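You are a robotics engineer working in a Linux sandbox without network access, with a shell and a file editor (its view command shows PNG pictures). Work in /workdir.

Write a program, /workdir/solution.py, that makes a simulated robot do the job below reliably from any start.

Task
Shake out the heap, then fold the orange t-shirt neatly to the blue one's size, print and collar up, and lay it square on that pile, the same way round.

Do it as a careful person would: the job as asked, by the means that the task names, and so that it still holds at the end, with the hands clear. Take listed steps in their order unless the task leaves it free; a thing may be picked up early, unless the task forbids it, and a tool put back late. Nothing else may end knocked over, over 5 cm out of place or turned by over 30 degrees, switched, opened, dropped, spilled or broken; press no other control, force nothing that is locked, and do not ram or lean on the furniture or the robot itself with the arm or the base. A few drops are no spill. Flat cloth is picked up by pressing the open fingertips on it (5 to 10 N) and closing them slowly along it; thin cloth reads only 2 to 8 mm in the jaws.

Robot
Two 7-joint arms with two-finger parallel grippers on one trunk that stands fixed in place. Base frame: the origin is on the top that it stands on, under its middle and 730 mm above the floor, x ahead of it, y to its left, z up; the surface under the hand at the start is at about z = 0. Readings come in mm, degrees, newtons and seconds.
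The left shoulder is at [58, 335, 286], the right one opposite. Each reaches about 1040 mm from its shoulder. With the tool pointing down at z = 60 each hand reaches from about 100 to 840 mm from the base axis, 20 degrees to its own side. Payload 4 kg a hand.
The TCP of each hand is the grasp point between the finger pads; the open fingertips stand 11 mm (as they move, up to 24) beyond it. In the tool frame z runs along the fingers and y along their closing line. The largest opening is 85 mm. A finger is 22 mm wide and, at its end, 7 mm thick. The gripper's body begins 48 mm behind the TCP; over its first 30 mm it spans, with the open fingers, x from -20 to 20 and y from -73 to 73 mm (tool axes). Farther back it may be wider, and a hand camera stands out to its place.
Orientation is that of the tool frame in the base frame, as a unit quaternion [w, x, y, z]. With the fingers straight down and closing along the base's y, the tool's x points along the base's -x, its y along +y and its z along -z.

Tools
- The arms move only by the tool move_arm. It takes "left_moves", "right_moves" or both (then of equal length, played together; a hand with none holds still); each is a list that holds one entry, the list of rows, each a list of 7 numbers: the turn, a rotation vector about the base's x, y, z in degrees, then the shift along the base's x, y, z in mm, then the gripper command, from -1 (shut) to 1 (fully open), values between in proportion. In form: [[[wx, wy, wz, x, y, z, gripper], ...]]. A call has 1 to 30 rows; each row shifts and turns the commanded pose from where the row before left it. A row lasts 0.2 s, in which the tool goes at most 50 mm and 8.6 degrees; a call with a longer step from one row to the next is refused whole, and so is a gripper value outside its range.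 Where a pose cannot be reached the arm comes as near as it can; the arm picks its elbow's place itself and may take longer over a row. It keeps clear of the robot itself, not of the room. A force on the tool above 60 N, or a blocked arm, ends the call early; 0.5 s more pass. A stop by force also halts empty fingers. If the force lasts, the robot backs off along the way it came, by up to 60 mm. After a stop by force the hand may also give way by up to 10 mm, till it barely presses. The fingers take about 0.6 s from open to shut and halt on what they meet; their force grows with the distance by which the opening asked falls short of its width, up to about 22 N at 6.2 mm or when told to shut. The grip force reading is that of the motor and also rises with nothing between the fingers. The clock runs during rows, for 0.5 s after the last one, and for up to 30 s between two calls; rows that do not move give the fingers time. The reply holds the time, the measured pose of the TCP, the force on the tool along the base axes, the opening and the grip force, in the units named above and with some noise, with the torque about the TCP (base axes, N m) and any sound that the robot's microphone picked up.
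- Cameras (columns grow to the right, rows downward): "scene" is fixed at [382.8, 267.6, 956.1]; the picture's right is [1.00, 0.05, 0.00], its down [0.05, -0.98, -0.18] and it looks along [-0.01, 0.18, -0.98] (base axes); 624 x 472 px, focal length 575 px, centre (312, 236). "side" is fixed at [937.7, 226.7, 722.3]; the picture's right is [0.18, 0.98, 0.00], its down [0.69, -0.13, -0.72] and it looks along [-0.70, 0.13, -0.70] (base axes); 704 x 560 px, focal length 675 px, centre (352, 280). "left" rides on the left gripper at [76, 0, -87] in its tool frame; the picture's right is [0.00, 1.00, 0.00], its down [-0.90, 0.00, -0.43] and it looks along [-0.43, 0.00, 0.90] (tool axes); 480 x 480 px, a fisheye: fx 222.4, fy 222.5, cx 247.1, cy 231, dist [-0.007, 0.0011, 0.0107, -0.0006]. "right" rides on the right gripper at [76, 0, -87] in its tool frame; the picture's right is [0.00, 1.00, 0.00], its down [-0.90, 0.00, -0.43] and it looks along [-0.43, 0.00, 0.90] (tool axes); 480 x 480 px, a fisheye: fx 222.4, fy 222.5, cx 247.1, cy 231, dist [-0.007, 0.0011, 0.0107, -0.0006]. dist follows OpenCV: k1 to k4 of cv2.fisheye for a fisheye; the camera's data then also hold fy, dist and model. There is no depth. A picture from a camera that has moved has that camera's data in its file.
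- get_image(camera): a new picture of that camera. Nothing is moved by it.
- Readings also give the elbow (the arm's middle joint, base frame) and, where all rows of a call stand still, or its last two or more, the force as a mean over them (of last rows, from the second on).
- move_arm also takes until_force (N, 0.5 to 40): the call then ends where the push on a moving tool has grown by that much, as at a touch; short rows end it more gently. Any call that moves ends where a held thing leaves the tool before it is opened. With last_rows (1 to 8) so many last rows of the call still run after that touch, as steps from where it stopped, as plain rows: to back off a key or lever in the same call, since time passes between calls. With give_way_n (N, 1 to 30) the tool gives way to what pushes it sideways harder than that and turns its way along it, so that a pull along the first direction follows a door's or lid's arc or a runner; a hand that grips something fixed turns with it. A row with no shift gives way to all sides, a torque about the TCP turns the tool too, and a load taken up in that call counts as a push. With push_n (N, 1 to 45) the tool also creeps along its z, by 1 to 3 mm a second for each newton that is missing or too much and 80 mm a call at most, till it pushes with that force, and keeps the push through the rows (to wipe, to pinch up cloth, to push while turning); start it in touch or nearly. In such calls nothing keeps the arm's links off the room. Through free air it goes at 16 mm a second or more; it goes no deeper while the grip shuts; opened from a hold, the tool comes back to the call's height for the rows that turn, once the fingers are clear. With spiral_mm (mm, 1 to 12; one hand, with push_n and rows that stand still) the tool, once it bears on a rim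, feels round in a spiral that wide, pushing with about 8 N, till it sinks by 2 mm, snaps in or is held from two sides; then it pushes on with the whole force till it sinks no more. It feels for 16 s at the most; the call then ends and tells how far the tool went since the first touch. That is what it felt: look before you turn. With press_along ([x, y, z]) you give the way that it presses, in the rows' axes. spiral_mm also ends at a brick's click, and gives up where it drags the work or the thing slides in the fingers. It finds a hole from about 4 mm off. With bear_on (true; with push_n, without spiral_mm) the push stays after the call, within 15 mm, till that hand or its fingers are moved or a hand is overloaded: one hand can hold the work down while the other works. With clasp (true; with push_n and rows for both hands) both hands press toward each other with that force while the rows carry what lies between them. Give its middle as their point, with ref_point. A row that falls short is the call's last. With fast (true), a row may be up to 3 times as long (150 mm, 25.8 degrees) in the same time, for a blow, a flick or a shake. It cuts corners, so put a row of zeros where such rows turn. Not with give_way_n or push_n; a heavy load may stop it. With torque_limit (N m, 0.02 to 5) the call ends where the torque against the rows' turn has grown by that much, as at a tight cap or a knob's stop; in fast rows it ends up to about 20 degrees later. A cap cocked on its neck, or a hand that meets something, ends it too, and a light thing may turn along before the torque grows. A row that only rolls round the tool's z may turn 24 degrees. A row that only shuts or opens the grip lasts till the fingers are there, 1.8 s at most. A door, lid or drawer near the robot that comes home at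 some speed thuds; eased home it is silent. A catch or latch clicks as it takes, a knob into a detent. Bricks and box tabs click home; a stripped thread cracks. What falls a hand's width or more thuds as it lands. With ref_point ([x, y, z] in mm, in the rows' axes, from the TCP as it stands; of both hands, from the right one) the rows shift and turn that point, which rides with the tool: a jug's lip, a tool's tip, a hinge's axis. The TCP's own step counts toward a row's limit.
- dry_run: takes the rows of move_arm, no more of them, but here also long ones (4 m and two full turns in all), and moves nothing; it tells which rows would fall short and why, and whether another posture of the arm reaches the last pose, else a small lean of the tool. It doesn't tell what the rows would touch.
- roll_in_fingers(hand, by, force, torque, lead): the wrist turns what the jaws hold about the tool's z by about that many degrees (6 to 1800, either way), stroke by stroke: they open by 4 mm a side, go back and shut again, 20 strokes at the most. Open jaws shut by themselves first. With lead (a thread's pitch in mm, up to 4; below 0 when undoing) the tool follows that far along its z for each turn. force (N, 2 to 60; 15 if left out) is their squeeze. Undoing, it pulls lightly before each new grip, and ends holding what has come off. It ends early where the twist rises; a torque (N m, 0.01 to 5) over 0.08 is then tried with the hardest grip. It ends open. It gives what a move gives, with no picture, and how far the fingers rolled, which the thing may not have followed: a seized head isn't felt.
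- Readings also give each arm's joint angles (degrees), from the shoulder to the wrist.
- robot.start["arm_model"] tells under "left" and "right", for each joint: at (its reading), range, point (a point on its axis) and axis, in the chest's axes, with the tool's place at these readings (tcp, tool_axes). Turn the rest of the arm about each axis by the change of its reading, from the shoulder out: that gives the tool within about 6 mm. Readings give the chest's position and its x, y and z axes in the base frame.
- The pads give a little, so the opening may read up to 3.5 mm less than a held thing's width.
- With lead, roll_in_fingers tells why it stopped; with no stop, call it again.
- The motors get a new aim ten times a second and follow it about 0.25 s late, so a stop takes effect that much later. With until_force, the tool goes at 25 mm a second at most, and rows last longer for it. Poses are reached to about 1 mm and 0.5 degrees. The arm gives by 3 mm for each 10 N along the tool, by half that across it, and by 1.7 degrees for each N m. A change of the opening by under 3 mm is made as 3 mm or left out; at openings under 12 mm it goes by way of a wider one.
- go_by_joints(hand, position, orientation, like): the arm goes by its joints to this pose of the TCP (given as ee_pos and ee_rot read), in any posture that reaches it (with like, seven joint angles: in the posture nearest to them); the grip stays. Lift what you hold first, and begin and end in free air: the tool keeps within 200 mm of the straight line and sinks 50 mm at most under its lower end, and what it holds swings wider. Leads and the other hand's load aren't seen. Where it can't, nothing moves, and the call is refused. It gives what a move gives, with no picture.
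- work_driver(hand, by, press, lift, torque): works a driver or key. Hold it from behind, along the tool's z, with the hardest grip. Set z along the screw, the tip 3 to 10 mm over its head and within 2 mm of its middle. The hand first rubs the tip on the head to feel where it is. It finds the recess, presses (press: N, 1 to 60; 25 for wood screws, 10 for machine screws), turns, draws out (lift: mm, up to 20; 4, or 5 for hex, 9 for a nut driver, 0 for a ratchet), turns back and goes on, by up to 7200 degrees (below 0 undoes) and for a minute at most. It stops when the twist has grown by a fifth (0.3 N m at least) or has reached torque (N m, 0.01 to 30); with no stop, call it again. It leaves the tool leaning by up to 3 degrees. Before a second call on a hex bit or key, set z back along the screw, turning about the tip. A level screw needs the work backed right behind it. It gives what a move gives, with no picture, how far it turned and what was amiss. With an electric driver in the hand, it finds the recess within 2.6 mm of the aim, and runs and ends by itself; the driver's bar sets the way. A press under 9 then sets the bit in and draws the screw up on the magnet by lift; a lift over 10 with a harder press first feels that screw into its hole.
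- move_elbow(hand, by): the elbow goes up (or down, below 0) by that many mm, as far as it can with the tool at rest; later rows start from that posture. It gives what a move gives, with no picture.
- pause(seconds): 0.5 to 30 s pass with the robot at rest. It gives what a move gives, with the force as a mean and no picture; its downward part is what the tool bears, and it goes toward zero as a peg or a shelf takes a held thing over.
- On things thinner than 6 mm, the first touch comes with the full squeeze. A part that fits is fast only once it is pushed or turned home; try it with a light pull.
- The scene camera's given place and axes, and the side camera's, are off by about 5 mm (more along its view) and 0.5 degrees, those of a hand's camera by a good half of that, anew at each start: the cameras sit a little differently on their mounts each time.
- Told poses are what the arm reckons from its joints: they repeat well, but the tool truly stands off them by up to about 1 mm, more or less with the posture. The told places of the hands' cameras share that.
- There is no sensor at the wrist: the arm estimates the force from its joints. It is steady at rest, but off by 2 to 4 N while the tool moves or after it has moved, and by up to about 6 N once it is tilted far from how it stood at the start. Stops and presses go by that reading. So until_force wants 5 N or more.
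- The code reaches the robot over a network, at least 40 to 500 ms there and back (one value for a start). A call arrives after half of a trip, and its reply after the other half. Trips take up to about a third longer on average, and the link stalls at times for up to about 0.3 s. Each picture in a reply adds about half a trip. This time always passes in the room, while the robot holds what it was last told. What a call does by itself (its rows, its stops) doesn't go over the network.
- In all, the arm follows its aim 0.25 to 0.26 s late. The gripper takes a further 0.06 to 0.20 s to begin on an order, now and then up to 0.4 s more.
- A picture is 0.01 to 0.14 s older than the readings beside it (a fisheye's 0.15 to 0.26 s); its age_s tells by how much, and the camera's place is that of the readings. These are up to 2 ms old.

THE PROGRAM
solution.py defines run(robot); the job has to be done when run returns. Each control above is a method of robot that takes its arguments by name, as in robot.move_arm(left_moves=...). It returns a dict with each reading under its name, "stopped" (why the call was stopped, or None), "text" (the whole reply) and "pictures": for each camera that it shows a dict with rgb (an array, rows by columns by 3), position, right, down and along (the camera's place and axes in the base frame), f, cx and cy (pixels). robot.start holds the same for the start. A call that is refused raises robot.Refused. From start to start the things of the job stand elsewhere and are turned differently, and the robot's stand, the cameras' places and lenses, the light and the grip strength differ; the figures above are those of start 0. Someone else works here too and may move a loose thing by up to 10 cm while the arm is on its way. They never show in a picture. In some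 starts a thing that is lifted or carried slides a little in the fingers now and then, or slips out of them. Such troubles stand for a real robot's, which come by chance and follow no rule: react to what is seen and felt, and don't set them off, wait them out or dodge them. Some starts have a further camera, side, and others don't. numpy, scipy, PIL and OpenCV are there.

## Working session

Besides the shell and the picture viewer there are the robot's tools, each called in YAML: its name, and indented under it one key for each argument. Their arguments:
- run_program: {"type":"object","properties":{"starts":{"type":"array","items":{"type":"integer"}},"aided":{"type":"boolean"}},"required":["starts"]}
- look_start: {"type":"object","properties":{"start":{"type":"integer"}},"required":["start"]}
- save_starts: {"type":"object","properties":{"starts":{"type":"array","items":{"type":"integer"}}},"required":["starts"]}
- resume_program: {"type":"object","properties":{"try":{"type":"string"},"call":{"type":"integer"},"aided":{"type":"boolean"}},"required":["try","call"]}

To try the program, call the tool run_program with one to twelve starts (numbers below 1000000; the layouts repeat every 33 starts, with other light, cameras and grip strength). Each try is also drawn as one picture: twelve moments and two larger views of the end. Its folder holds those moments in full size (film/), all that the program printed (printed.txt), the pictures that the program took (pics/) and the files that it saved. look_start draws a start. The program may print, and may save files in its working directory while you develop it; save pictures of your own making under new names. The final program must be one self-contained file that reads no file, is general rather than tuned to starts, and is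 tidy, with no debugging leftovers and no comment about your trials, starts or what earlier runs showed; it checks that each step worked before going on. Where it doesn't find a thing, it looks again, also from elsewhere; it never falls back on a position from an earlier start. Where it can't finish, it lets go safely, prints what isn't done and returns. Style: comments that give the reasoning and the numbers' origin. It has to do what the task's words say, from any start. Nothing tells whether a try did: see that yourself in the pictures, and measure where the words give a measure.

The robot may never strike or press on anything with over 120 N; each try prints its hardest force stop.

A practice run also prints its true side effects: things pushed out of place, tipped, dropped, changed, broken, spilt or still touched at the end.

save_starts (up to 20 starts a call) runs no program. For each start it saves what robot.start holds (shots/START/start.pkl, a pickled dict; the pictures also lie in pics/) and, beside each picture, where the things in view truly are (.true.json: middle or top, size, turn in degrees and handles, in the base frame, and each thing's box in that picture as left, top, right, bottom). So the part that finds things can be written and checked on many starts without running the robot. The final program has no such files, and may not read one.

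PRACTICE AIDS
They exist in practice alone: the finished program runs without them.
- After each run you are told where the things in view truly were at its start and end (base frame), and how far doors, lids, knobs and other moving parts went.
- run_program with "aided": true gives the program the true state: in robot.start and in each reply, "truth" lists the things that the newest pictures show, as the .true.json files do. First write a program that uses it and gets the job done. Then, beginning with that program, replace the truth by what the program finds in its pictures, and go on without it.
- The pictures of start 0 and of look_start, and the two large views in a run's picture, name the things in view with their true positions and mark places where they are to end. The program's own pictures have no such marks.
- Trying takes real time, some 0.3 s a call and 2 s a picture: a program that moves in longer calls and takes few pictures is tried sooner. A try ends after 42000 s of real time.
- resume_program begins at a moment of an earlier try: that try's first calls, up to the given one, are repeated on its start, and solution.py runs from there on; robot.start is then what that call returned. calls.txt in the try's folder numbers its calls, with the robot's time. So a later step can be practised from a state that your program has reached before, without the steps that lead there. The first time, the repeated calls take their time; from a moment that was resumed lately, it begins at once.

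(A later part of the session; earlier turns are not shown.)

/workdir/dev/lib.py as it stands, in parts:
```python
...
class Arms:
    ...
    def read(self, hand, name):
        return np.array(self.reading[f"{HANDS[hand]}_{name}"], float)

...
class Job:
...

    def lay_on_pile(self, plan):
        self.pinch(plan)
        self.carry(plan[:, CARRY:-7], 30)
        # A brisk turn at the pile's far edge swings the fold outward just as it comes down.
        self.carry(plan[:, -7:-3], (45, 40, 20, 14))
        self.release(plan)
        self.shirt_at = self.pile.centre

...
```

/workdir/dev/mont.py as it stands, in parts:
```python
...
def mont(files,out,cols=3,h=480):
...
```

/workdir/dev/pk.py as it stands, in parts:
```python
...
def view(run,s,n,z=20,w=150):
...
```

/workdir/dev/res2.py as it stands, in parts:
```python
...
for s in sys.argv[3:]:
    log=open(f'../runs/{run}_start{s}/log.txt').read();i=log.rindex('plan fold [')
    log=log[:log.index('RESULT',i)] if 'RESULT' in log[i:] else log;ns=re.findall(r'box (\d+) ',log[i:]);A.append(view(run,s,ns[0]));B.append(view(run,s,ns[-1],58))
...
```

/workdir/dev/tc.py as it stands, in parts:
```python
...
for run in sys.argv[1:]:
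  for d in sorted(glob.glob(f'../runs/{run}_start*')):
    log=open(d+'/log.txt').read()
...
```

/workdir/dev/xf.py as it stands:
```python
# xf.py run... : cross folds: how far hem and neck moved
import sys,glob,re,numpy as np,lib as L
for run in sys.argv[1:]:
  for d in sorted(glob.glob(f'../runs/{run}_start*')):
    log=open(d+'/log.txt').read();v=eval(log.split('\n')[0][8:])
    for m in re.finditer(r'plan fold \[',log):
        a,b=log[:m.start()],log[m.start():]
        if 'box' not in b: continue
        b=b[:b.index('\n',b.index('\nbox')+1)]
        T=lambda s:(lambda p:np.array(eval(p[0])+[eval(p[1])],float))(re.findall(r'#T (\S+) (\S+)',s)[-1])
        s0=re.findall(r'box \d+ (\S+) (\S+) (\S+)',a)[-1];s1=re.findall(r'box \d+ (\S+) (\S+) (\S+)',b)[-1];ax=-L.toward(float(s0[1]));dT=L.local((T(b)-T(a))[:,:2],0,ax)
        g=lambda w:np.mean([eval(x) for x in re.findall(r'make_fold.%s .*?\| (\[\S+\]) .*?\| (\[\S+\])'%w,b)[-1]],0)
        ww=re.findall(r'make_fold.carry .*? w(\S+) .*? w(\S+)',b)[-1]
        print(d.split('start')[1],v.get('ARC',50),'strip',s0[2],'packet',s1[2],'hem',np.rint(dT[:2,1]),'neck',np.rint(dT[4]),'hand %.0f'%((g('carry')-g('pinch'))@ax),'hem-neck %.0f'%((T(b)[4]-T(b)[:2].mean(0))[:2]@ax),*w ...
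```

run_program:
  starts: [270,271,274,275,277,281,283,285,288,290,292,294]
  aided: true

```text
start 270: the program ran to its end; ended at 687 s after 230 calls; force stops 0; side effects: none; picture: runs/014_start270/film.png
truly, at the start (base frame, mm): orange t-shirt middle [435.0, -525.0, 32.0], its own corners (two of the hem, then the upper outer ends) [[474.0, -574.0, 1.0], [444.0, -528.0, 2.0], [501.0, -440.0, 1.0], [406.0, -609.0, 1.0]], the middle of its top edge [396.0, -443.0, 4.0], 19% lying open; folded blue t-shirt middle [628.0, -257.0, 31.0], turned 38.0 degrees; folded green t-shirt middle [640.0, -248.0, 10.0], turned 36.0 degrees
truly, at the end (base frame, mm): orange t-shirt middle [631.0, -267.0, 57.0], its own corners (two of the hem, then the upper outer ends) [[582.0, -218.0, 61.0], [601.0, -199.0, 53.0], [707.0, -229.0, 54.0], [597.0, -311.0, 53.0]], the middle of its top edge [578.0, -171.0, 43.0], 26% lying open; folded blue t-shirt middle [628.0, -257.0, 31.0], turned 38.0 degrees; folded green t-shirt middle [640.0, -248.0, 10.0], turned 36.0 degrees
truly, parts that move: iron heat dial turns from 0 (shut) to 270 (open) degrees: 0 at the start, 0 to 0 on the way, 0 at the end
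Starting over: the collar end is tucked under.

start 271: the program ran to its end; ended at 414 s after 153 calls; force stops 0; side effects: wt tee on the floor; picture: runs/014_start271/film.png
truly, at the start (base frame, mm): orange t-shirt middle [432.0, -70.0, 32.0], its own corners (two of the hem, then the upper outer ends) [[489.0, -46.0, 1.0], [438.0, -63.0, 2.0], [367.0, 15.0, 1.0], [505.0, -121.0, 1.0]], the middle of its top edge [342.0, -87.0, 4.0], 19% lying open; iron heat dial middle [515.0, -600.0, 209.0], turned to 0.0 degrees (shut 0.0, open 270.0); folded blue t-shirt middle [326.0, 196.0, 31.0], turned 76.0 degrees; iron middle [530.0, -600.0, 206.0], turned -180.0 degrees; folded green t-shirt middle [330.0, 205.0, 10.0], turned 73.0 degrees
truly, at the end (base frame, mm): orange t-shirt middle [630.0, 193.0, -708.0], its own corners (two of the hem, then the upper outer ends) [[713.0, 209.0, -726.0], [729.0, 268.0, -723.0], [689.0, 228.0, -724.0], [600.0, 79.0, -725.0]], the middle of its top edge [594.0, 196.0, -725.0], 25% lying open; folded blue t-shirt middle [326.0, 196.0, 31.0], turned 76.0 degrees; folded green t-shirt middle [330.0, 205.0, 10.0], turned 73.0 degrees
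truly, parts that move: iron heat dial turns from 0 (shut) to 270 (open) degrees: 0 at the start, 0 to 0 on the way, 0 at the end; rear wheel turns from 0 (shut) to 360 (open) degrees: 0 at the start, 0 to 0 on the way, 0 at the end
Starting over: the folded shirt does not lie square on the pile.
Not done: the orange t-shirt is nowhere to be seen on the table.

start 274: the program ran to its end; ended at 461 s after 162 calls; force stops 0; side effects: wt tee on the floor; picture: runs/014_start274/film.png
truly, at the start (base frame, mm): orange t-shirt middle [322.0, -376.0, 32.0], its own corners (two of the hem, then the upper outer ends) [[351.0, -431.0, 1.0], [330.0, -381.0, 2.0], [403.0, -305.0, 1.0], [278.0, -453.0, 1.0]], the middle of its top edge [298.0, -288.0, 4.0], 20% lying open; folded blue t-shirt middle [451.0, -195.0, 31.0], turned 48.0 degrees; folded green t-shirt middle [455.0, -189.0, 10.0], turned 46.0 degrees
truly, at the end (base frame, mm): orange t-shirt middle [387.0, 174.0, -708.0], its own corners (two of the hem, then the upper outer ends) [[325.0, 143.0, -720.0], [463.0, 98.0, -728.0], [304.0, 301.0, -729.0], [338.0, 177.0, -700.0]], the middle of its top edge [326.0, 294.0, -695.0], 22% lying open
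Starting over: a move ended early (out of reach).
Starting over: a move ended early (out of reach).
Not done: the orange t-shirt is nowhere to be seen on the table.

start 275: the program ran to its end; ended at 730 s after 241 calls; force stops 0; side effects: none; picture: runs/014_start275/film.png
truly, at the start (base frame, mm): orange t-shirt middle [647.0, 357.0, 32.0], its own corners (two of the hem, then the upper outer ends) [[703.0, 384.0, 1.0], [652.0, 365.0, 2.0], [577.0, 439.0, 1.0], [722.0, 311.0, 1.0]], the middle of its top edge [558.0, 336.0, 4.0], 19% lying open; folded blue t-shirt middle [408.0, 550.0, 31.0], turned 144.0 degrees; folded green t-shirt middle [404.0, 551.0, 10.0], turned 141.0 degrees
truly, at the end (base frame, mm): orange t-shirt middle [413.0, 557.0, 54.0], its own corners (two of the hem, then the upper outer ends) [[392.0, 485.0, 48.0], [353.0, 514.0, 56.0], [418.0, 513.0, 47.0], [357.0, 548.0, 62.0]], the middle of its top edge [357.0, 463.0, 43.0], 29% lying open; folded blue t-shirt middle [408.0, 550.0, 31.0], turned 144.0 degrees; folded green t-shirt middle [404.0, 551.0, 10.0], turned 141.0 degrees
Starting over: the folded shirt does not lie square on the pile.

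start 277: the program ran to its end; ended at 1265 s after 395 calls; force stops 0; side effects: wt tee is still touched; picture: runs/014_start277/film.png
truly, at the start (base frame, mm): orange t-shirt middle [401.0, 431.0, 32.0], its own corners (two of the hem, then the upper outer ends) [[418.0, 491.0, 1.0], [398.0, 440.0, 2.0], [293.0, 436.0, 1.0], [486.0, 455.0, 1.0]], the middle of its top edge [356.0, 351.0, 4.0], 20% lying open; folded blue t-shirt middle [229.0, 604.0, 31.0], turned 148.0 degrees; folded green t-shirt middle [226.0, 604.0, 10.0], turned 145.0 degrees; linen napkin middle [544.0, -236.0, 131.0], its own corners [[548.0, -5.0, 132.0], [331.0, -216.0, 134.0], [535.0, -446.0, 131.0], [754.0, -234.0, 131.0]], 100% lying open
truly, at the end (base frame, mm): orange t-shirt middle [196.0, 262.0, 10.0], its own corners (two of the hem, then the upper outer ends) [[180.0, 9.0, 2.0], [260.0, 208.0, 16.0], [91.0, 503.0, 16.0], [259.0, 103.0, 16.0]], the middle of its top edge [121.0, 312.0, 2.0], 41% lying open; folded blue t-shirt middle [233.0, 613.0, 31.0], turned 146.0 degrees; folded green t-shirt middle [226.0, 605.0, 10.0], turned 145.0 degrees
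Starting over: the arms have no room for the last fold.
Starting over: the arms have no room for the last fold.
Not done: the shirt does not lie neatly folded on the pile, and the time is up.

start 281: the program ran to its end; ended at 324 s after 105 calls; force stops 0; side effects: none; picture: runs/014_start281/film.png
truly, at the start (base frame, mm): orange t-shirt middle [446.0, 237.0, 32.0], its own corners (two of the hem, then the upper outer ends) [[479.0, 289.0, 1.0], [446.0, 246.0, 2.0], [344.0, 271.0, 1.0], [534.0, 237.0, 1.0]], the middle of its top edge [381.0, 172.0, 4.0], 20% lying open; folded blue t-shirt middle [316.0, 461.0, 31.0], turned 142.0 degrees; folded green t-shirt middle [312.0, 462.0, 10.0], turned 140.0 degrees
truly, at the end (base frame, mm): orange t-shirt middle [325.0, 472.0, 55.0], its own corners (two of the hem, then the upper outer ends) [[304.0, 397.0, 56.0], [256.0, 426.0, 56.0], [281.0, 464.0, 52.0], [400.0, 455.0, 50.0]], the middle of its top edge [273.0, 376.0, 43.0], 27% lying open; folded blue t-shirt middle [316.0, 461.0, 31.0], turned 142.0 degrees; folded green t-shirt middle [312.0, 462.0, 10.0], turned 140.0 degrees

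start 283: the program ran to its end; ended at 1092 s after 323 calls; force stops 0; side effects: none; picture: runs/014_start283/film.png
truly, at the start (base frame, mm): orange t-shirt middle [524.0, -539.0, 32.0], its own corners (two of the hem, then the upper outer ends) [[559.0, -590.0, 1.0], [532.0, -543.0, 2.0], [594.0, -458.0, 1.0], [489.0, -621.0, 1.0]], the middle of its top edge [488.0, -455.0, 4.0], 20% lying open; folded blue t-shirt middle [673.0, -215.0, 31.0], turned 42.0 degrees; folded green t-shirt middle [682.0, -209.0, 10.0], turned 39.0 degrees
truly, at the end (base frame, mm): orange t-shirt middle [678.0, -234.0, 56.0], its own corners (two of the hem, then the upper outer ends) [[634.0, -206.0, 45.0], [669.0, -156.0, 59.0], [672.0, -209.0, 54.0], [609.0, -281.0, 57.0]], the middle of its top edge [625.0, -146.0, 43.0], 28% lying open; folded blue t-shirt middle [673.0, -215.0, 31.0], turned 42.0 degrees; folded green t-shirt middle [682.0, -209.0, 10.0], turned 39.0 degrees
Starting over: forced.
Starting over: the folded shirt does not lie square on the pile.
Not done: the shirt does not lie neatly folded on the pile, and the time is up.

start 285: the program ran to its end; ended at 1037 s after 429 calls; force stops 0; side effects: wt tee is still touched; picture: runs/014_start285/film.png
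truly, at the start (base frame, mm): orange t-shirt middle [552.0, -114.0, 32.0], its own corners (two of the hem, then the upper outer ends) [[614.0, -117.0, 1.0], [560.0, -109.0, 2.0], [532.0, -8.0, 1.0], [595.0, -191.0, 1.0]], the middle of its top edge [464.0, -88.0, 4.0], 20% lying open; folded blue t-shirt middle [569.0, 221.0, 31.0], turned 94.0 degrees; folded green t-shirt middle [568.0, 228.0, 10.0], turned 91.0 degrees; iron heat dial middle [665.0, -600.0, 209.0], turned to 0.0 degrees (shut 0.0, open 270.0); iron middle [680.0, -600.0, 206.0], turned -180.0 degrees
truly, at the end (base frame, mm): orange t-shirt middle [290.0, 16.0, 18.0], its own corners (two of the hem, then the upper outer ends) [[219.0, 42.0, 16.0], [227.0, 71.0, 11.0], [302.0, 20.0, 6.0], [283.0, 76.0, 12.0]], the middle of its top edge [249.0, 50.0, 42.0], 22% lying open; folded blue t-shirt middle [552.0, 230.0, 31.0], turned 87.0 degrees; folded green t-shirt middle [553.0, 239.0, 10.0], turned 87.0 degrees
truly, parts that move: iron heat dial turns from 0 (shut) to 270 (open) degrees: 0 at the start, 0 to 0 on the way, 0 at the end; rear wheel turns from 0 (shut) to 360 (open) degrees: 0 at the start, 0 to 0 on the way, 0 at the end
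Starting over: the collar end is tucked under.
Starting over: the fingers came down on something else than the shirt.
Starting over: the fingers came down on something else than the shirt.
Starting over: the fingers came down on something else than the shirt.
Starting over: the fingers came down on something else than the shirt.
Starting over: the fingers came down on something else than the shirt.
Starting over: the fingers came down on something else than the shirt.
Starting over: the fingers came down on something else than the shirt.
Starting over: the fingers came down on something else than the shirt.
Starting over: the fingers came down on something else than the shirt.
Starting over: the fingers came down on something else than the shirt.
Starting over: the fingers came down on something else than the shirt.
Starting over: the fingers came down on something else than the shirt.
Starting over: the fingers came down on something else than the shirt.
Starting over: the fingers came down on something else than the shirt.
Starting over: the fingers came down on something else than the shirt.
Starting over: the fingers came down on something else than the shirt.
Starting over: the fingers came down on something else than the shirt.
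Starting over: the fingers came down on something else than the shirt.
Starting over: the fingers came down on something else than the shirt.
Starting over: the shirt is not folded neatly.

start 288: the program ran to its end; ended at 788 s after 308 calls; force stops 0; side effects: none; picture: runs/014_start288/film.png
truly, at the start (base frame, mm): orange t-shirt middle [293.0, -495.0, 32.0], its own corners (two of the hem, then the upper outer ends) [[335.0, -540.0, 1.0], [302.0, -497.0, 2.0], [352.0, -405.0, 1.0], [270.0, -581.0, 1.0]], the middle of its top edge [247.0, -416.0, 4.0], 20% lying open; folded blue t-shirt middle [476.0, -270.0, 31.0], turned 79.0 degrees; folded green t-shirt middle [482.0, -260.0, 10.0], turned 77.0 degrees
truly, at the end (base frame, mm): orange t-shirt middle [278.0, -32.0, 12.0], its own corners (two of the hem, then the upper outer ends) [[369.0, 113.0, -82.0], [328.0, 12.0, 4.0], [183.0, -271.0, 25.0], [330.0, 114.0, 1.0]], the middle of its top edge [266.0, -126.0, 2.0], 31% lying open; folded blue t-shirt middle [476.0, -270.0, 31.0], turned 79.0 degrees
Starting over: a move ended early (out of reach).
Starting over: a move ended early (out of reach).
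Starting over: a move ended early (out of reach).
Starting over: a move ended early (out of reach).
Starting over: a move ended early (out of reach).
Starting over: a move ended early (out of reach).
Starting over: a move ended early (out of reach).
Starting over: a move ended early (out of reach).
Starting over: a move ended early (out of reach).
Starting over: a move ended early (out of reach).
Starting over: a move ended early (out of reach).
Starting over: a move ended early (out of reach).
Starting over: a move ended early (out of reach).
Starting over: a move ended early (out of reach).
Starting over: a move ended early (out of reach).
Starting over: a move ended early (out of reach).

start 290: the program ran to its end; ended at 1170 s after 373 calls; force stops 0; side effects: wt tee is still touched; picture: runs/014_start290/film.png
truly, at the start (base frame, mm): orange t-shirt middle [580.0, 369.0, 32.0], its own corners (two of the hem, then the upper outer ends) [[615.0, 420.0, 1.0], [580.0, 379.0, 2.0], [479.0, 408.0, 1.0], [668.0, 366.0, 1.0]], the middle of its top edge [512.0, 307.0, 4.0], 20% lying open; folded blue t-shirt middle [279.0, 525.0, 31.0], turned 118.0 degrees; folded green t-shirt middle [278.0, 533.0, 10.0], turned 115.0 degrees
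truly, at the end (base frame, mm): orange t-shirt middle [347.0, 182.0, 6.0], its own corners (two of the hem, then the upper outer ends) [[430.0, 430.0, 24.0], [441.0, 175.0, 8.0], [145.0, 35.0, 24.0], [560.0, 185.0, 8.0]], the middle of its top edge [365.0, 18.0, 2.0], 59% lying open; folded blue t-shirt middle [281.0, 527.0, 31.0], turned 117.0 degrees; folded green t-shirt middle [279.0, 535.0, 10.0], turned 115.0 degrees
Starting over: forced.
Starting over: the arms have no room for the next step.

start 292: the program ran to its end; ended at 1205 s after 355 calls; force stops 0; side effects: wt pile was pushed out of place; picture: runs/014_start292/film.png
truly, at the start (base frame, mm): orange t-shirt middle [463.0, 362.0, 32.0], its own corners (two of the hem, then the upper outer ends) [[497.0, 414.0, 1.0], [464.0, 371.0, 2.0], [361.0, 397.0, 1.0], [552.0, 361.0, 1.0]], the middle of its top edge [398.0, 298.0, 4.0], 20% lying open; linen napkin middle [544.0, -236.0, 131.0], its own corners [[548.0, -5.0, 132.0], [331.0, -216.0, 134.0], [535.0, -446.0, 131.0], [754.0, -234.0, 131.0]], 100% lying open; folded blue t-shirt middle [164.0, 519.0, 31.0], turned 106.0 degrees; folded green t-shirt middle [168.0, 525.0, 10.0], turned 103.0 degrees
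truly, at the end (base frame, mm): orange t-shirt middle [265.0, 304.0, 6.0], its own corners (two of the hem, then the upper outer ends) [[260.0, 587.0, 14.0], [429.0, 372.0, 2.0], [297.0, 93.0, 5.0], [406.0, 317.0, 8.0]], the middle of its top edge [228.0, 135.0, 6.0], 56% lying open; folded blue t-shirt middle [86.0, 510.0, 31.0], turned 127.0 degrees; folded green t-shirt middle [92.0, 505.0, 10.0], turned 116.0 degrees
Starting over: the shirt is not folded neatly.
Starting over: the fingers came down on something else than the shirt.
Starting over: the hands have no room to take the folded shirt.
Not done: the shirt does not lie neatly folded on the pile, and the time is up.

start 294: the program ran to its end; ended at 1189 s after 397 calls; force stops 0; side effects: wt tee is still touched; picture: runs/014_start294/film.png
truly, at the start (base frame, mm): orange t-shirt middle [479.0, 281.0, 32.0], its own corners (two of the hem, then the upper outer ends) [[526.0, 321.0, 1.0], [482.0, 290.0, 2.0], [392.0, 345.0, 1.0], [563.0, 254.0, 1.0]], the middle of its top edge [397.0, 240.0, 4.0], 19% lying open; folded blue t-shirt middle [208.0, 465.0, 31.0], turned 140.0 degrees; folded green t-shirt middle [203.0, 467.0, 10.0], turned 138.0 degrees
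truly, at the end (base frame, mm): orange t-shirt middle [537.0, 61.0, 329.0], its own corners (two of the hem, then the upper outer ends) [[734.0, 202.0, 422.0], [581.0, 66.0, 224.0], [362.0, -111.0, 420.0], [607.0, 149.0, 138.0]], the middle of its top edge [429.0, -8.0, 239.0], 18% lying open; iron middle [905.0, -14.0, 206.0], turned -135.0 degrees
truly, parts that move: iron heat dial turns from 0 (shut) to 270 (open) degrees: 0 at the start, 0 to 0 on the way, 0 at the end
Starting over: the folded shirt does not lie square on the pile.
Starting over: forced.
Starting over: the fingers hold no cloth.
```

```bash
cd /workdir; cat dev/lg.sh; for s in 270 271 274 275 277 281 283 285 288 290 292 294; do echo "== $s"; grep -E "^(variant|SETBACK|RESULT|CHECK|HALT|Trace)" runs/014_start$s/log.txt | uniq -c | cut -c1-150 | head -14; grep -E "^[0-9]+ " runs/014_start$s/log.txt | tail -1 | cut -c1-80; done
```

```text
# lg.sh run start from to
awk -v a=$3 -v b=$4 '/^[0-9]+ /{n=$1} n>=a&&n<=b' /workdir/runs/$1_start$2/log.txt | grep -v "${5:-#}\|stops so far\|^plan look\|^pile" | sed 's/ real [0-9]*//; s/ cpu.*//; s/the force on the tool//' | cut -c1-170
== 270
      1 variant {'SIDE_WIDTH': 50}
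      1 SETBACK the arms have no room for the next step
      1 RESULT misfit 21 off [2,-8] turn -2 [186,207] out 2 full 0.97 print 127
      1 SETBACK the collar end is tucked under
      1 SETBACK the arms have no room for the next step
      1 RESULT misfit 18 off [-4,-1] turn -4 [175,217] out 7 full 0.95 print 135
      1 CHECK passed
228 find_orange.look [12] t 686.8 real 5016 | [566,-195] z400.5 F[-1,-1,-1] w45.
== 271
      1 variant {'FORCE': 1}
      1 SETBACK the arms have no room for the next step
      1 RESULT misfit 27 off [10,-11] turn 5 [175,216] out 6 full 0.96 print 141
      1 SETBACK the folded shirt does not lie square on the pile
153 run.let_go [5] t 413.6 real 3044 | [206,159] z413.4 F[0,-3,-1] w44.9 | [171,
== 274
      1 variant {}
      1 SETBACK the arms have no room for the next step
      2 SETBACK a move ended early (out of reach)
162 run.let_go [5] t 460.6 real 3690 | [205,161] z413.5 F[1,-2,-1] w44.7 | [170,
== 275
      1 variant {'SIDE_WIDTH': 50}
      1 RESULT misfit 23 off [-8,-3] turn -5 [203,220] out 7 full 0.94 print 155
      1 SETBACK the folded shirt does not lie square on the pile
      1 RESULT misfit 12 off [1,-3] turn 3 [196,221] out 4 full 0.97 print 156
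      1 CHECK passed
239 settle.go_by_joints right[55,48,0,29,0,70,5] t 729.7 real 5163 | [345,508] z
== 277
      1 variant {'SIDE_WIDTH': 50, 'ARC': 115}
      2 SETBACK the arms have no room for the last fold
395 run.let_go [5] t 1264.7 real 8912 | [107,504] z183.9 F[0,1,0] w44.8 | [172,2
== 281
      1 variant {'ARC': 115}
      1 SETBACK the arms have no room for the next step
      1 RESULT misfit 15 off [4,-7] turn 3 [181,220] out 5 full 0.96 print 144
      1 CHECK passed
103 settle.go_by_joints left[-27,-14,0,101,0,93,0] t 323.1 real 2438 | [247,426]
== 283
      1 variant {'FORCE': 1, 'SIDE_WIDTH': 50, 'ARC': 115}
      1 SETBACK the arms have no room for the next step
      1 RESULT misfit 19 off [-6,-5] turn -3 [176,217] out 6 full 0.98 print 150
      1 CHECK passed
      1 SETBACK forced
      1 RESULT misfit 31 off [-3,-9] turn -8 [192,215] out 4 full 0.96 print 143
      1 SETBACK the folded shirt does not lie square on the pile
323 run.let_go [5] t 1091.8 real 8272 | [606,-48] z405.7 F[0,-1,-2] w44.8 | [596
== 285
      1 variant {'FORCE': 1, 'SIDE_WIDTH': 50}
      1 SETBACK the arms have no room for the next step
      1 RESULT misfit 15 off [0,-6] turn -0 [173,209] out 8 full 0.96 print 127
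      1 SETBACK the collar end is tucked under
     19 SETBACK the fingers came down on something else than the shirt
      1 SETBACK the shirt is not folded neatly
      1 HALT
429 make_fold.carry [20] t 1036.7 real 9029 | [273,112] z60.1 F[-2,-1,2] w6.1 | 
== 288
      1 variant {'SIDE_WIDTH': 50}
     16 SETBACK a move ended early (out of reach)
      1 HALT
308 find_orange.look [6] t 787.6 real 9014 | [238,21] z402.3 F[2,0,0] w44.9 | [2
== 290
      1 variant {'FORCE': 1}
      1 SETBACK the arms have no room for the next step
      1 RESULT misfit 19 off [2,-8] turn -1 [212,210] out 5 full 0.96 print 142
      1 CHECK passed
      1 SETBACK forced
      3 SETBACK the arms have no room for the next step
      1 HALT
373 pinch.touch_down [10] t 1169.9 real 9010 | [552,195] z25.4 F[-3,0,1] w44.8 |
== 292
      1 variant {}
      1 SETBACK the arms have no room for the next step
      1 SETBACK the shirt is not folded neatly
      1 SETBACK the fingers came down on something else than the shirt
      5 SETBACK the arms have no room for the next step
      1 SETBACK the hands have no room to take the folded shirt
355 run.let_go [5] t 1205.2 real 6907 | [250,594] z185.1 F[-1,2,1] w44.9 | [155,
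== 294
      1 variant {'FORCE': 1, 'ARC': 115}
      1 SETBACK the arms have no room for the next step
      1 RESULT misfit 28 off [8,-4] turn 7 [176,219] out 5 full 0.95 print 151
      1 SETBACK the folded shirt does not lie square on the pile
      1 RESULT misfit 14 off [3,-4] turn 3 [176,214] out 3 full 0.97 print 151
      1 CHECK passed
      1 SETBACK forced
      1 SETBACK the fingers hold no cloth
      1 HALT
397 lay_out.stretch [8] t 1189.4 real 9007 | [722,216] z436.1 F[1,-3,2] w3.2 | [
```

```bash
cd /workdir/dev; OMP_NUM_THREADS=1 python xf.py 014; cat pk.py
```

```text
270 50 strip [177,424] packet [188,220] hem [12.  9.] neck [  4. 465.] hand 357 hem-neck 44 4.0 6.1 sleeves [129. 105.]
270 50 strip [167,422] packet [175,225] hem [7. 7.] neck [ -7. 464.] hand 362 hem-neck 45 5.5 4.4 sleeves [123. 137.]
271 50 strip [166,430] packet [171,225] hem [2. 3.] neck [  3. 462.] hand 353 hem-neck 43 5.6 4.1 sleeves [103. 143.]
275 50 strip [189,431] packet [198,218] hem [ 7. 10.] neck [ -7. 461.] hand 372 hem-neck 47 4.1 2.7 sleeves [135. 122.]
275 50 strip [192,432] packet [189,216] hem [ 2. -0.] neck [ -5. 451.] hand 371 hem-neck 37 3.6 4.1 sleeves [70. 70.]
281 115 strip [174,430] packet [178,232] hem [-6. -6.] neck [-12. 458.] hand 357 hem-neck 46 4.8 6.7 sleeves [ 89. 143.]
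283 115 strip [179,434] packet [180,223] hem [-3. -2.] neck [  8. 462.] hand 369 hem-neck 42 4.2 4.6 sleeves [111.  66.]
283 115 strip [184,430] packet [188,223] hem [ 3. -3.] neck [ -7. 462.] hand 368 hem-neck 57 3.4 4.2 sleeves [ 94. 113.]
285 50 strip [170,423] packet [176,226] hem [3. 8.] neck [ -7. 473.] hand 364 hem-neck 53 4.4 5.1 sleeves [123. 126.]
285 50 strip [166,422] packet [161,218] hem [6. 8.] neck [ -0. 467.] hand 360 hem-neck 44 3.7 7.1 sleeves [159. 133.]
290 50 strip [191,430] packet [204,216] hem [3. 6.] neck [  3. 456.] hand 370 hem-neck 40 5.2 3.2 sleeves [114.  86.]
292 50 strip [192,425] packet [200,222] hem [12.  9.] neck [ -8. 452.] hand 363 hem-neck 30 3.6 1.5 sleeves [115.  66.]
292 50 strip [176,427] packet [175,210] hem [3. 9.] neck [ 13. 407.] hand 354 hem-neck -20 3.6 5.3 sleeves [35. 46.]
294 115 strip [173,427] packet [171,216] hem [ 3. -0.] neck [-15. 457.] hand 355 hem-neck 46 5.6 6.0 sleeves [103. 130.]
294 115 strip [169,428] packet [170,220] hem [-4. -1.] neck [  3. 454.] hand 358 hem-neck 47 6.0 4.0 sleeves [105. 120.]
# pk.py cols h run:start:look[:z] ... : packet in its own frame, at 0.7 mm a pixel
import sys,glob,re,cv2
from seq import *
def view(run,s,n,z=20,w=150):
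    d=load(f'../runs/{run}_start{s}/look_{int(n):03d}.pkl');log=open(f'../runs/{run}_start{s}/log.txt').read()
    b=min(re.findall(r'box (\d+) (\S+) (\S+) (.*)',log)[::-1],key=lambda b:abs(int(b[0])-int(n)))[1:];o=np.array(eval(b[0]),float);ax=L.toward(float(b[1]))
    if z>40 and d['B']: o=np.array(d['B']['centre'][:2]);ax=L.toward(d['B']['yaw']+90)
    v=min(d['V'],key=lambda v:L.length(np.array(v.camera['position'][:2])-o))
    g=L.placed(np.stack(np.meshgrid(np.arange(-w,w,.5),np.arange(w,-w,-.5)),-1),o,ax)
    im=cv2.remap(np.asarray(v.camera['rgb'],np.uint8)[...,::-1],v.project(np.dstack([g,g[...,0]*0+z]))[0].astype(np.float32),None,cv2.INTER_CUBIC)
    im=np.clip(im*(215/np.percentile(im,97)),0,255).astype(np.uint8)
    for x in(-94,94):im[::8,2*(w+x)]=255
    for x in(-114,114):im[2*(w+x),::8]=255
    if d['T']:
        for q,col in zip(d['T']['own_corners']+[d['T']['neck']],[(255,0,0),(255,255,0),(0,255,0),(0,255,255),(255,255,255)]):
            u=L.local(np.array(q[:2]),o,ax);cv2.circle(im,(int(2*(w+u[0])),int(2*(w-u[1]))),5,col,-1)
    cv2.putText(im,f'{s}:{n} {b[2]}',(3,20),0,.7,(0,255,255),2);return im
if __name__=='__main__':
    mont([view(*a.split(':')[:3],*map(int,a.split(':')[3:])) for a in sys.argv[3:]],'m.png',int(sys.argv[1]),int(sys.argv[2]))
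```

```bash
cd /workdir/dev; cat > res3.py <<'E'
# res3.py run h [starts...] : every lay: strip, packet on the table, packet on the pile
import sys,re
from pk import *
run,h=sys.argv[1],int(sys.argv[2]);A=[];B=[]
for s in sys.argv[3:] or [d.split('start')[1] for d in sorted(glob.glob(f'../runs/{run}_start*'))]:
    log=open(f'../runs/{run}_start{s}/log.txt').read()
    for m in re.finditer(r'plan stack \[',log):
        if 'lay_on_pile' not in log[m.start():].split('\nbox')[0] or '\nbox' not in log[m.start():]: continue
        i=log.rindex('plan fold [',0,m.start());A.append(view(run,s,re.findall(r'box (\d+) ',log[i:])[0]));B.append(view(run,s,re.findall(r'box (\d+) ',log[m.start():])[0],58))
ims=[]
for k in range(0,len(A),6): pad=[A[0]*0]*(6-len(A[k:k+6]));ims+=A[k:k+6]+pad+B[k:k+6]+pad
mont(ims,'m.png',6,h)
E
OMP_NUM_THREADS=1 python res3.py 014 300
```

```text
(no output)
```

View /workdir/dev/m.png

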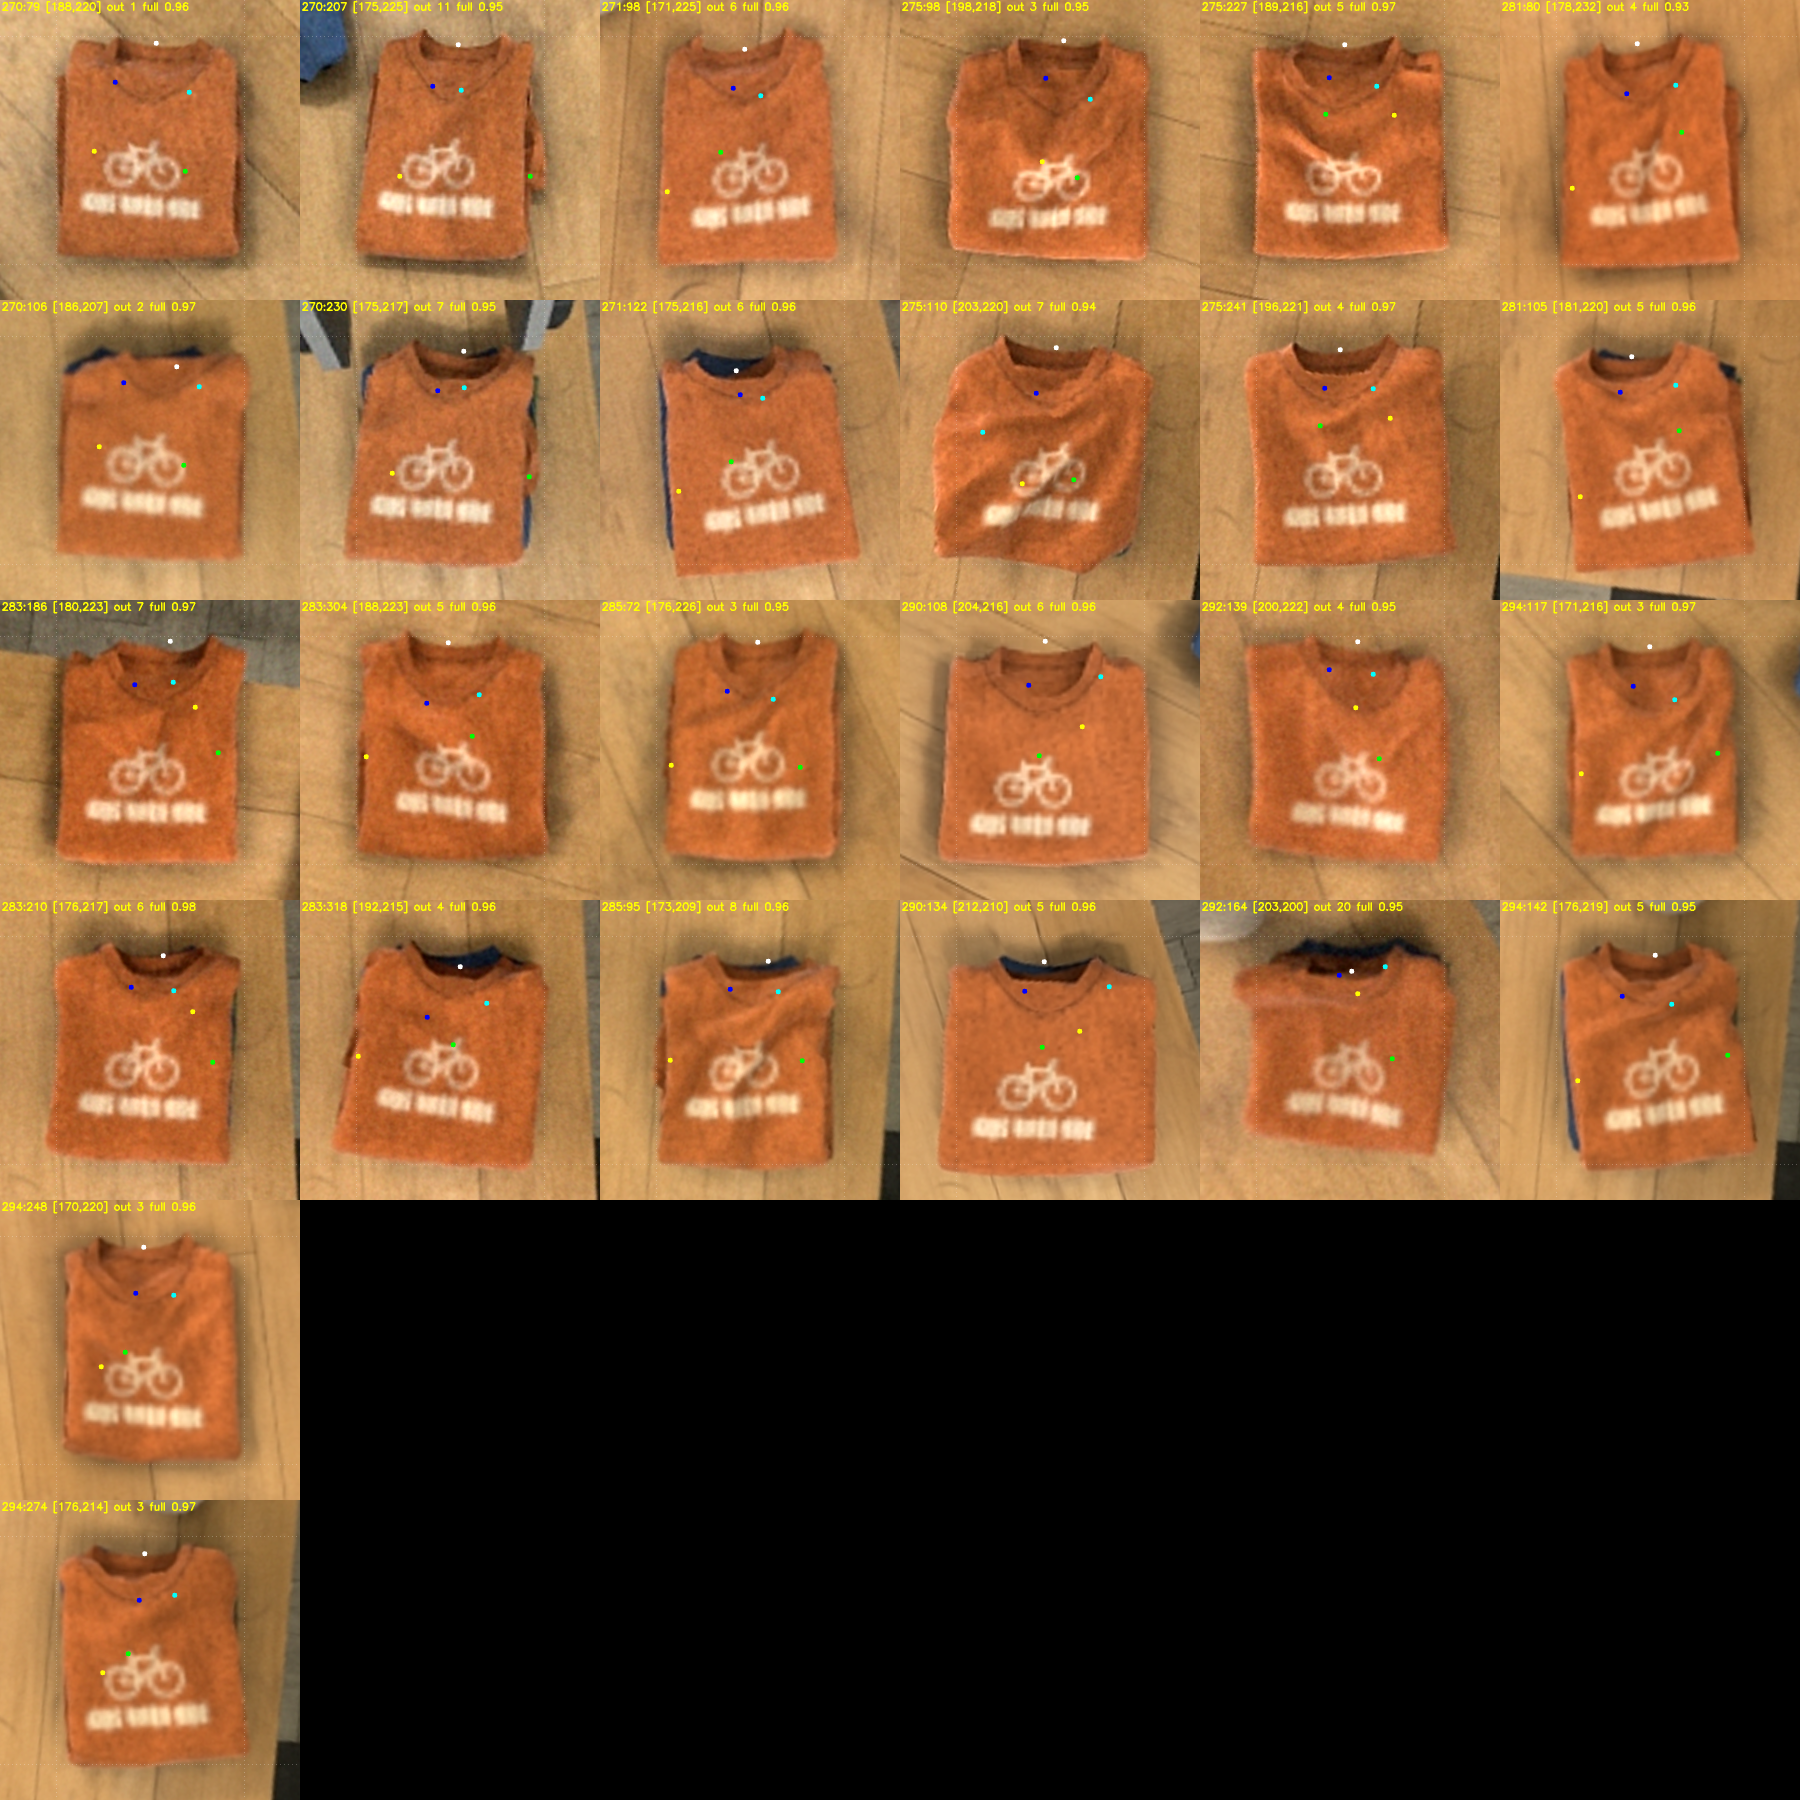

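```bash
cd /workdir/dev; OMP_NUM_THREADS=1 python res3.py 013 260; for s in 233 239 243 248 249 251 254 256 260 262 263; do echo $s $(grep -m1 -E "^RELEASE" ../runs/013_start$s/log.txt) $(grep -m1 "^RESULT" ../runs/013_start$s/log.txt) $(grep -m1 "^plan stack \[" ../runs/013_start$s/log.txt); done; for s in 270 271 275 281 283 285 290 292 294; do echo $s $(grep -E "^plan stack \[|^RESULT" ../runs/014_start$s/log.txt | cut -c1-45); done
```

```text
233 RELEASE 1 (24, 35, 10, 24, 65, 0) RESULT misfit 9 off [-3,-1] turn -0 [175,218] out 3 full 0.96 plan stack [0,0] 5/1
239 RELEASE 1 (24, 60, 25, 24, 70, 0) RESULT misfit 13 off [9,-2] turn 2 [190,216] out 4 full 0.96 plan stack [0,13] 9/9
243 RELEASE 1 (28, 60, 25, 30, 30, 0) RESULT misfit 16 off [0,2] turn 4 [189,214] out 5 full 0.96 plan stack [0,6] 6/2
248 RELEASE 1 (26, 35, 10, 24, 55, 25) RESULT misfit 22 off [-14,22] turn -9 [196,214] out 3 full 0.95 plan stack [0,0] 3/-1
249 RELEASE 1 (22, 60, 25, 18, 70, 0) RESULT misfit 7 off [1,0] turn 0 [176,220] out 3 full 0.94 plan stack [0,4] 7/3
251 RELEASE 1 (24, 35, 10, 24, 65, 0) RESULT misfit 19 off [0,6] turn -2 [196,208] out 3 full 0.96 plan stack [0,13] 4/4
254 RELEASE 1 (24, 60, 25, 24, 70, 0) RESULT misfit 16 off [4,-11] turn 2 [186,225] out 4 full 0.97 plan stack [0,0] 4/1
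256 RELEASE 1 (28, 60, 25, 30, 30, 0) RESULT misfit 15 off [3,-4] turn 4 [195,222] out 5 full 0.96 plan stack [0,0] 3/-1
260 RELEASE 1 (36, 45, 15, 34, 60, 0) RESULT misfit 8 off [1,-2] turn 0 [201,219] out 3 full 0.93 plan stack [0,2] 2/-1
262 RELEASE 1 (26, 35, 10, 24, 55, 25) RESULT misfit 12 off [7,-3] turn 2 [190,222] out 3 full 0.96 plan stack [0,0] 3/-1
263 RELEASE 1 (22, 60, 25, 18, 70, 0) RESULT misfit 16 off [4,-2] turn 2 [204,217] out 2 full 0.94 plan stack [0,4] 2/-1
270 plan stack [0,0] 4/-0 RESULT misfit 21 off [2,-8] turn -2 [186,207] plan stack [0,2] 5/1 RESULT misfit 18 off [-4,-1] turn -4 [175,217
271 plan stack [0,1] 5/5 RESULT misfit 27 off [10,-11] turn 5 [175,216
275 plan stack [1,8] 9/7 RESULT misfit 23 off [-8,-3] turn -5 [203,220 plan stack [2,2] 6/6 RESULT misfit 12 off [1,-3] turn 3 [196,221]
281 plan stack [0,0] 3/-1 RESULT misfit 15 off [4,-7] turn 3 [181,220]
283 plan stack [0,6] 6/3 RESULT misfit 19 off [-6,-5] turn -3 [176,217 plan stack [0,13] 7/7 RESULT misfit 31 off [-3,-9] turn -8 [192,215
285 plan stack [0,0] 4/-0 RESULT misfit 15 off [0,-6] turn -0 [173,209]
290 plan stack [0,0] 3/-1 RESULT misfit 19 off [2,-8] turn -1 [212,210]
292 plan stack [0,5] 11/11
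294 plan stack [0,0] 4/0 RESULT misfit 28 off [8,-4] turn 7 [176,219] plan stack [0,16] 9/6 plan stack [0,0] 4/1 RESULT misfit 14 off [3,-4] turn 3 [176,214]
```

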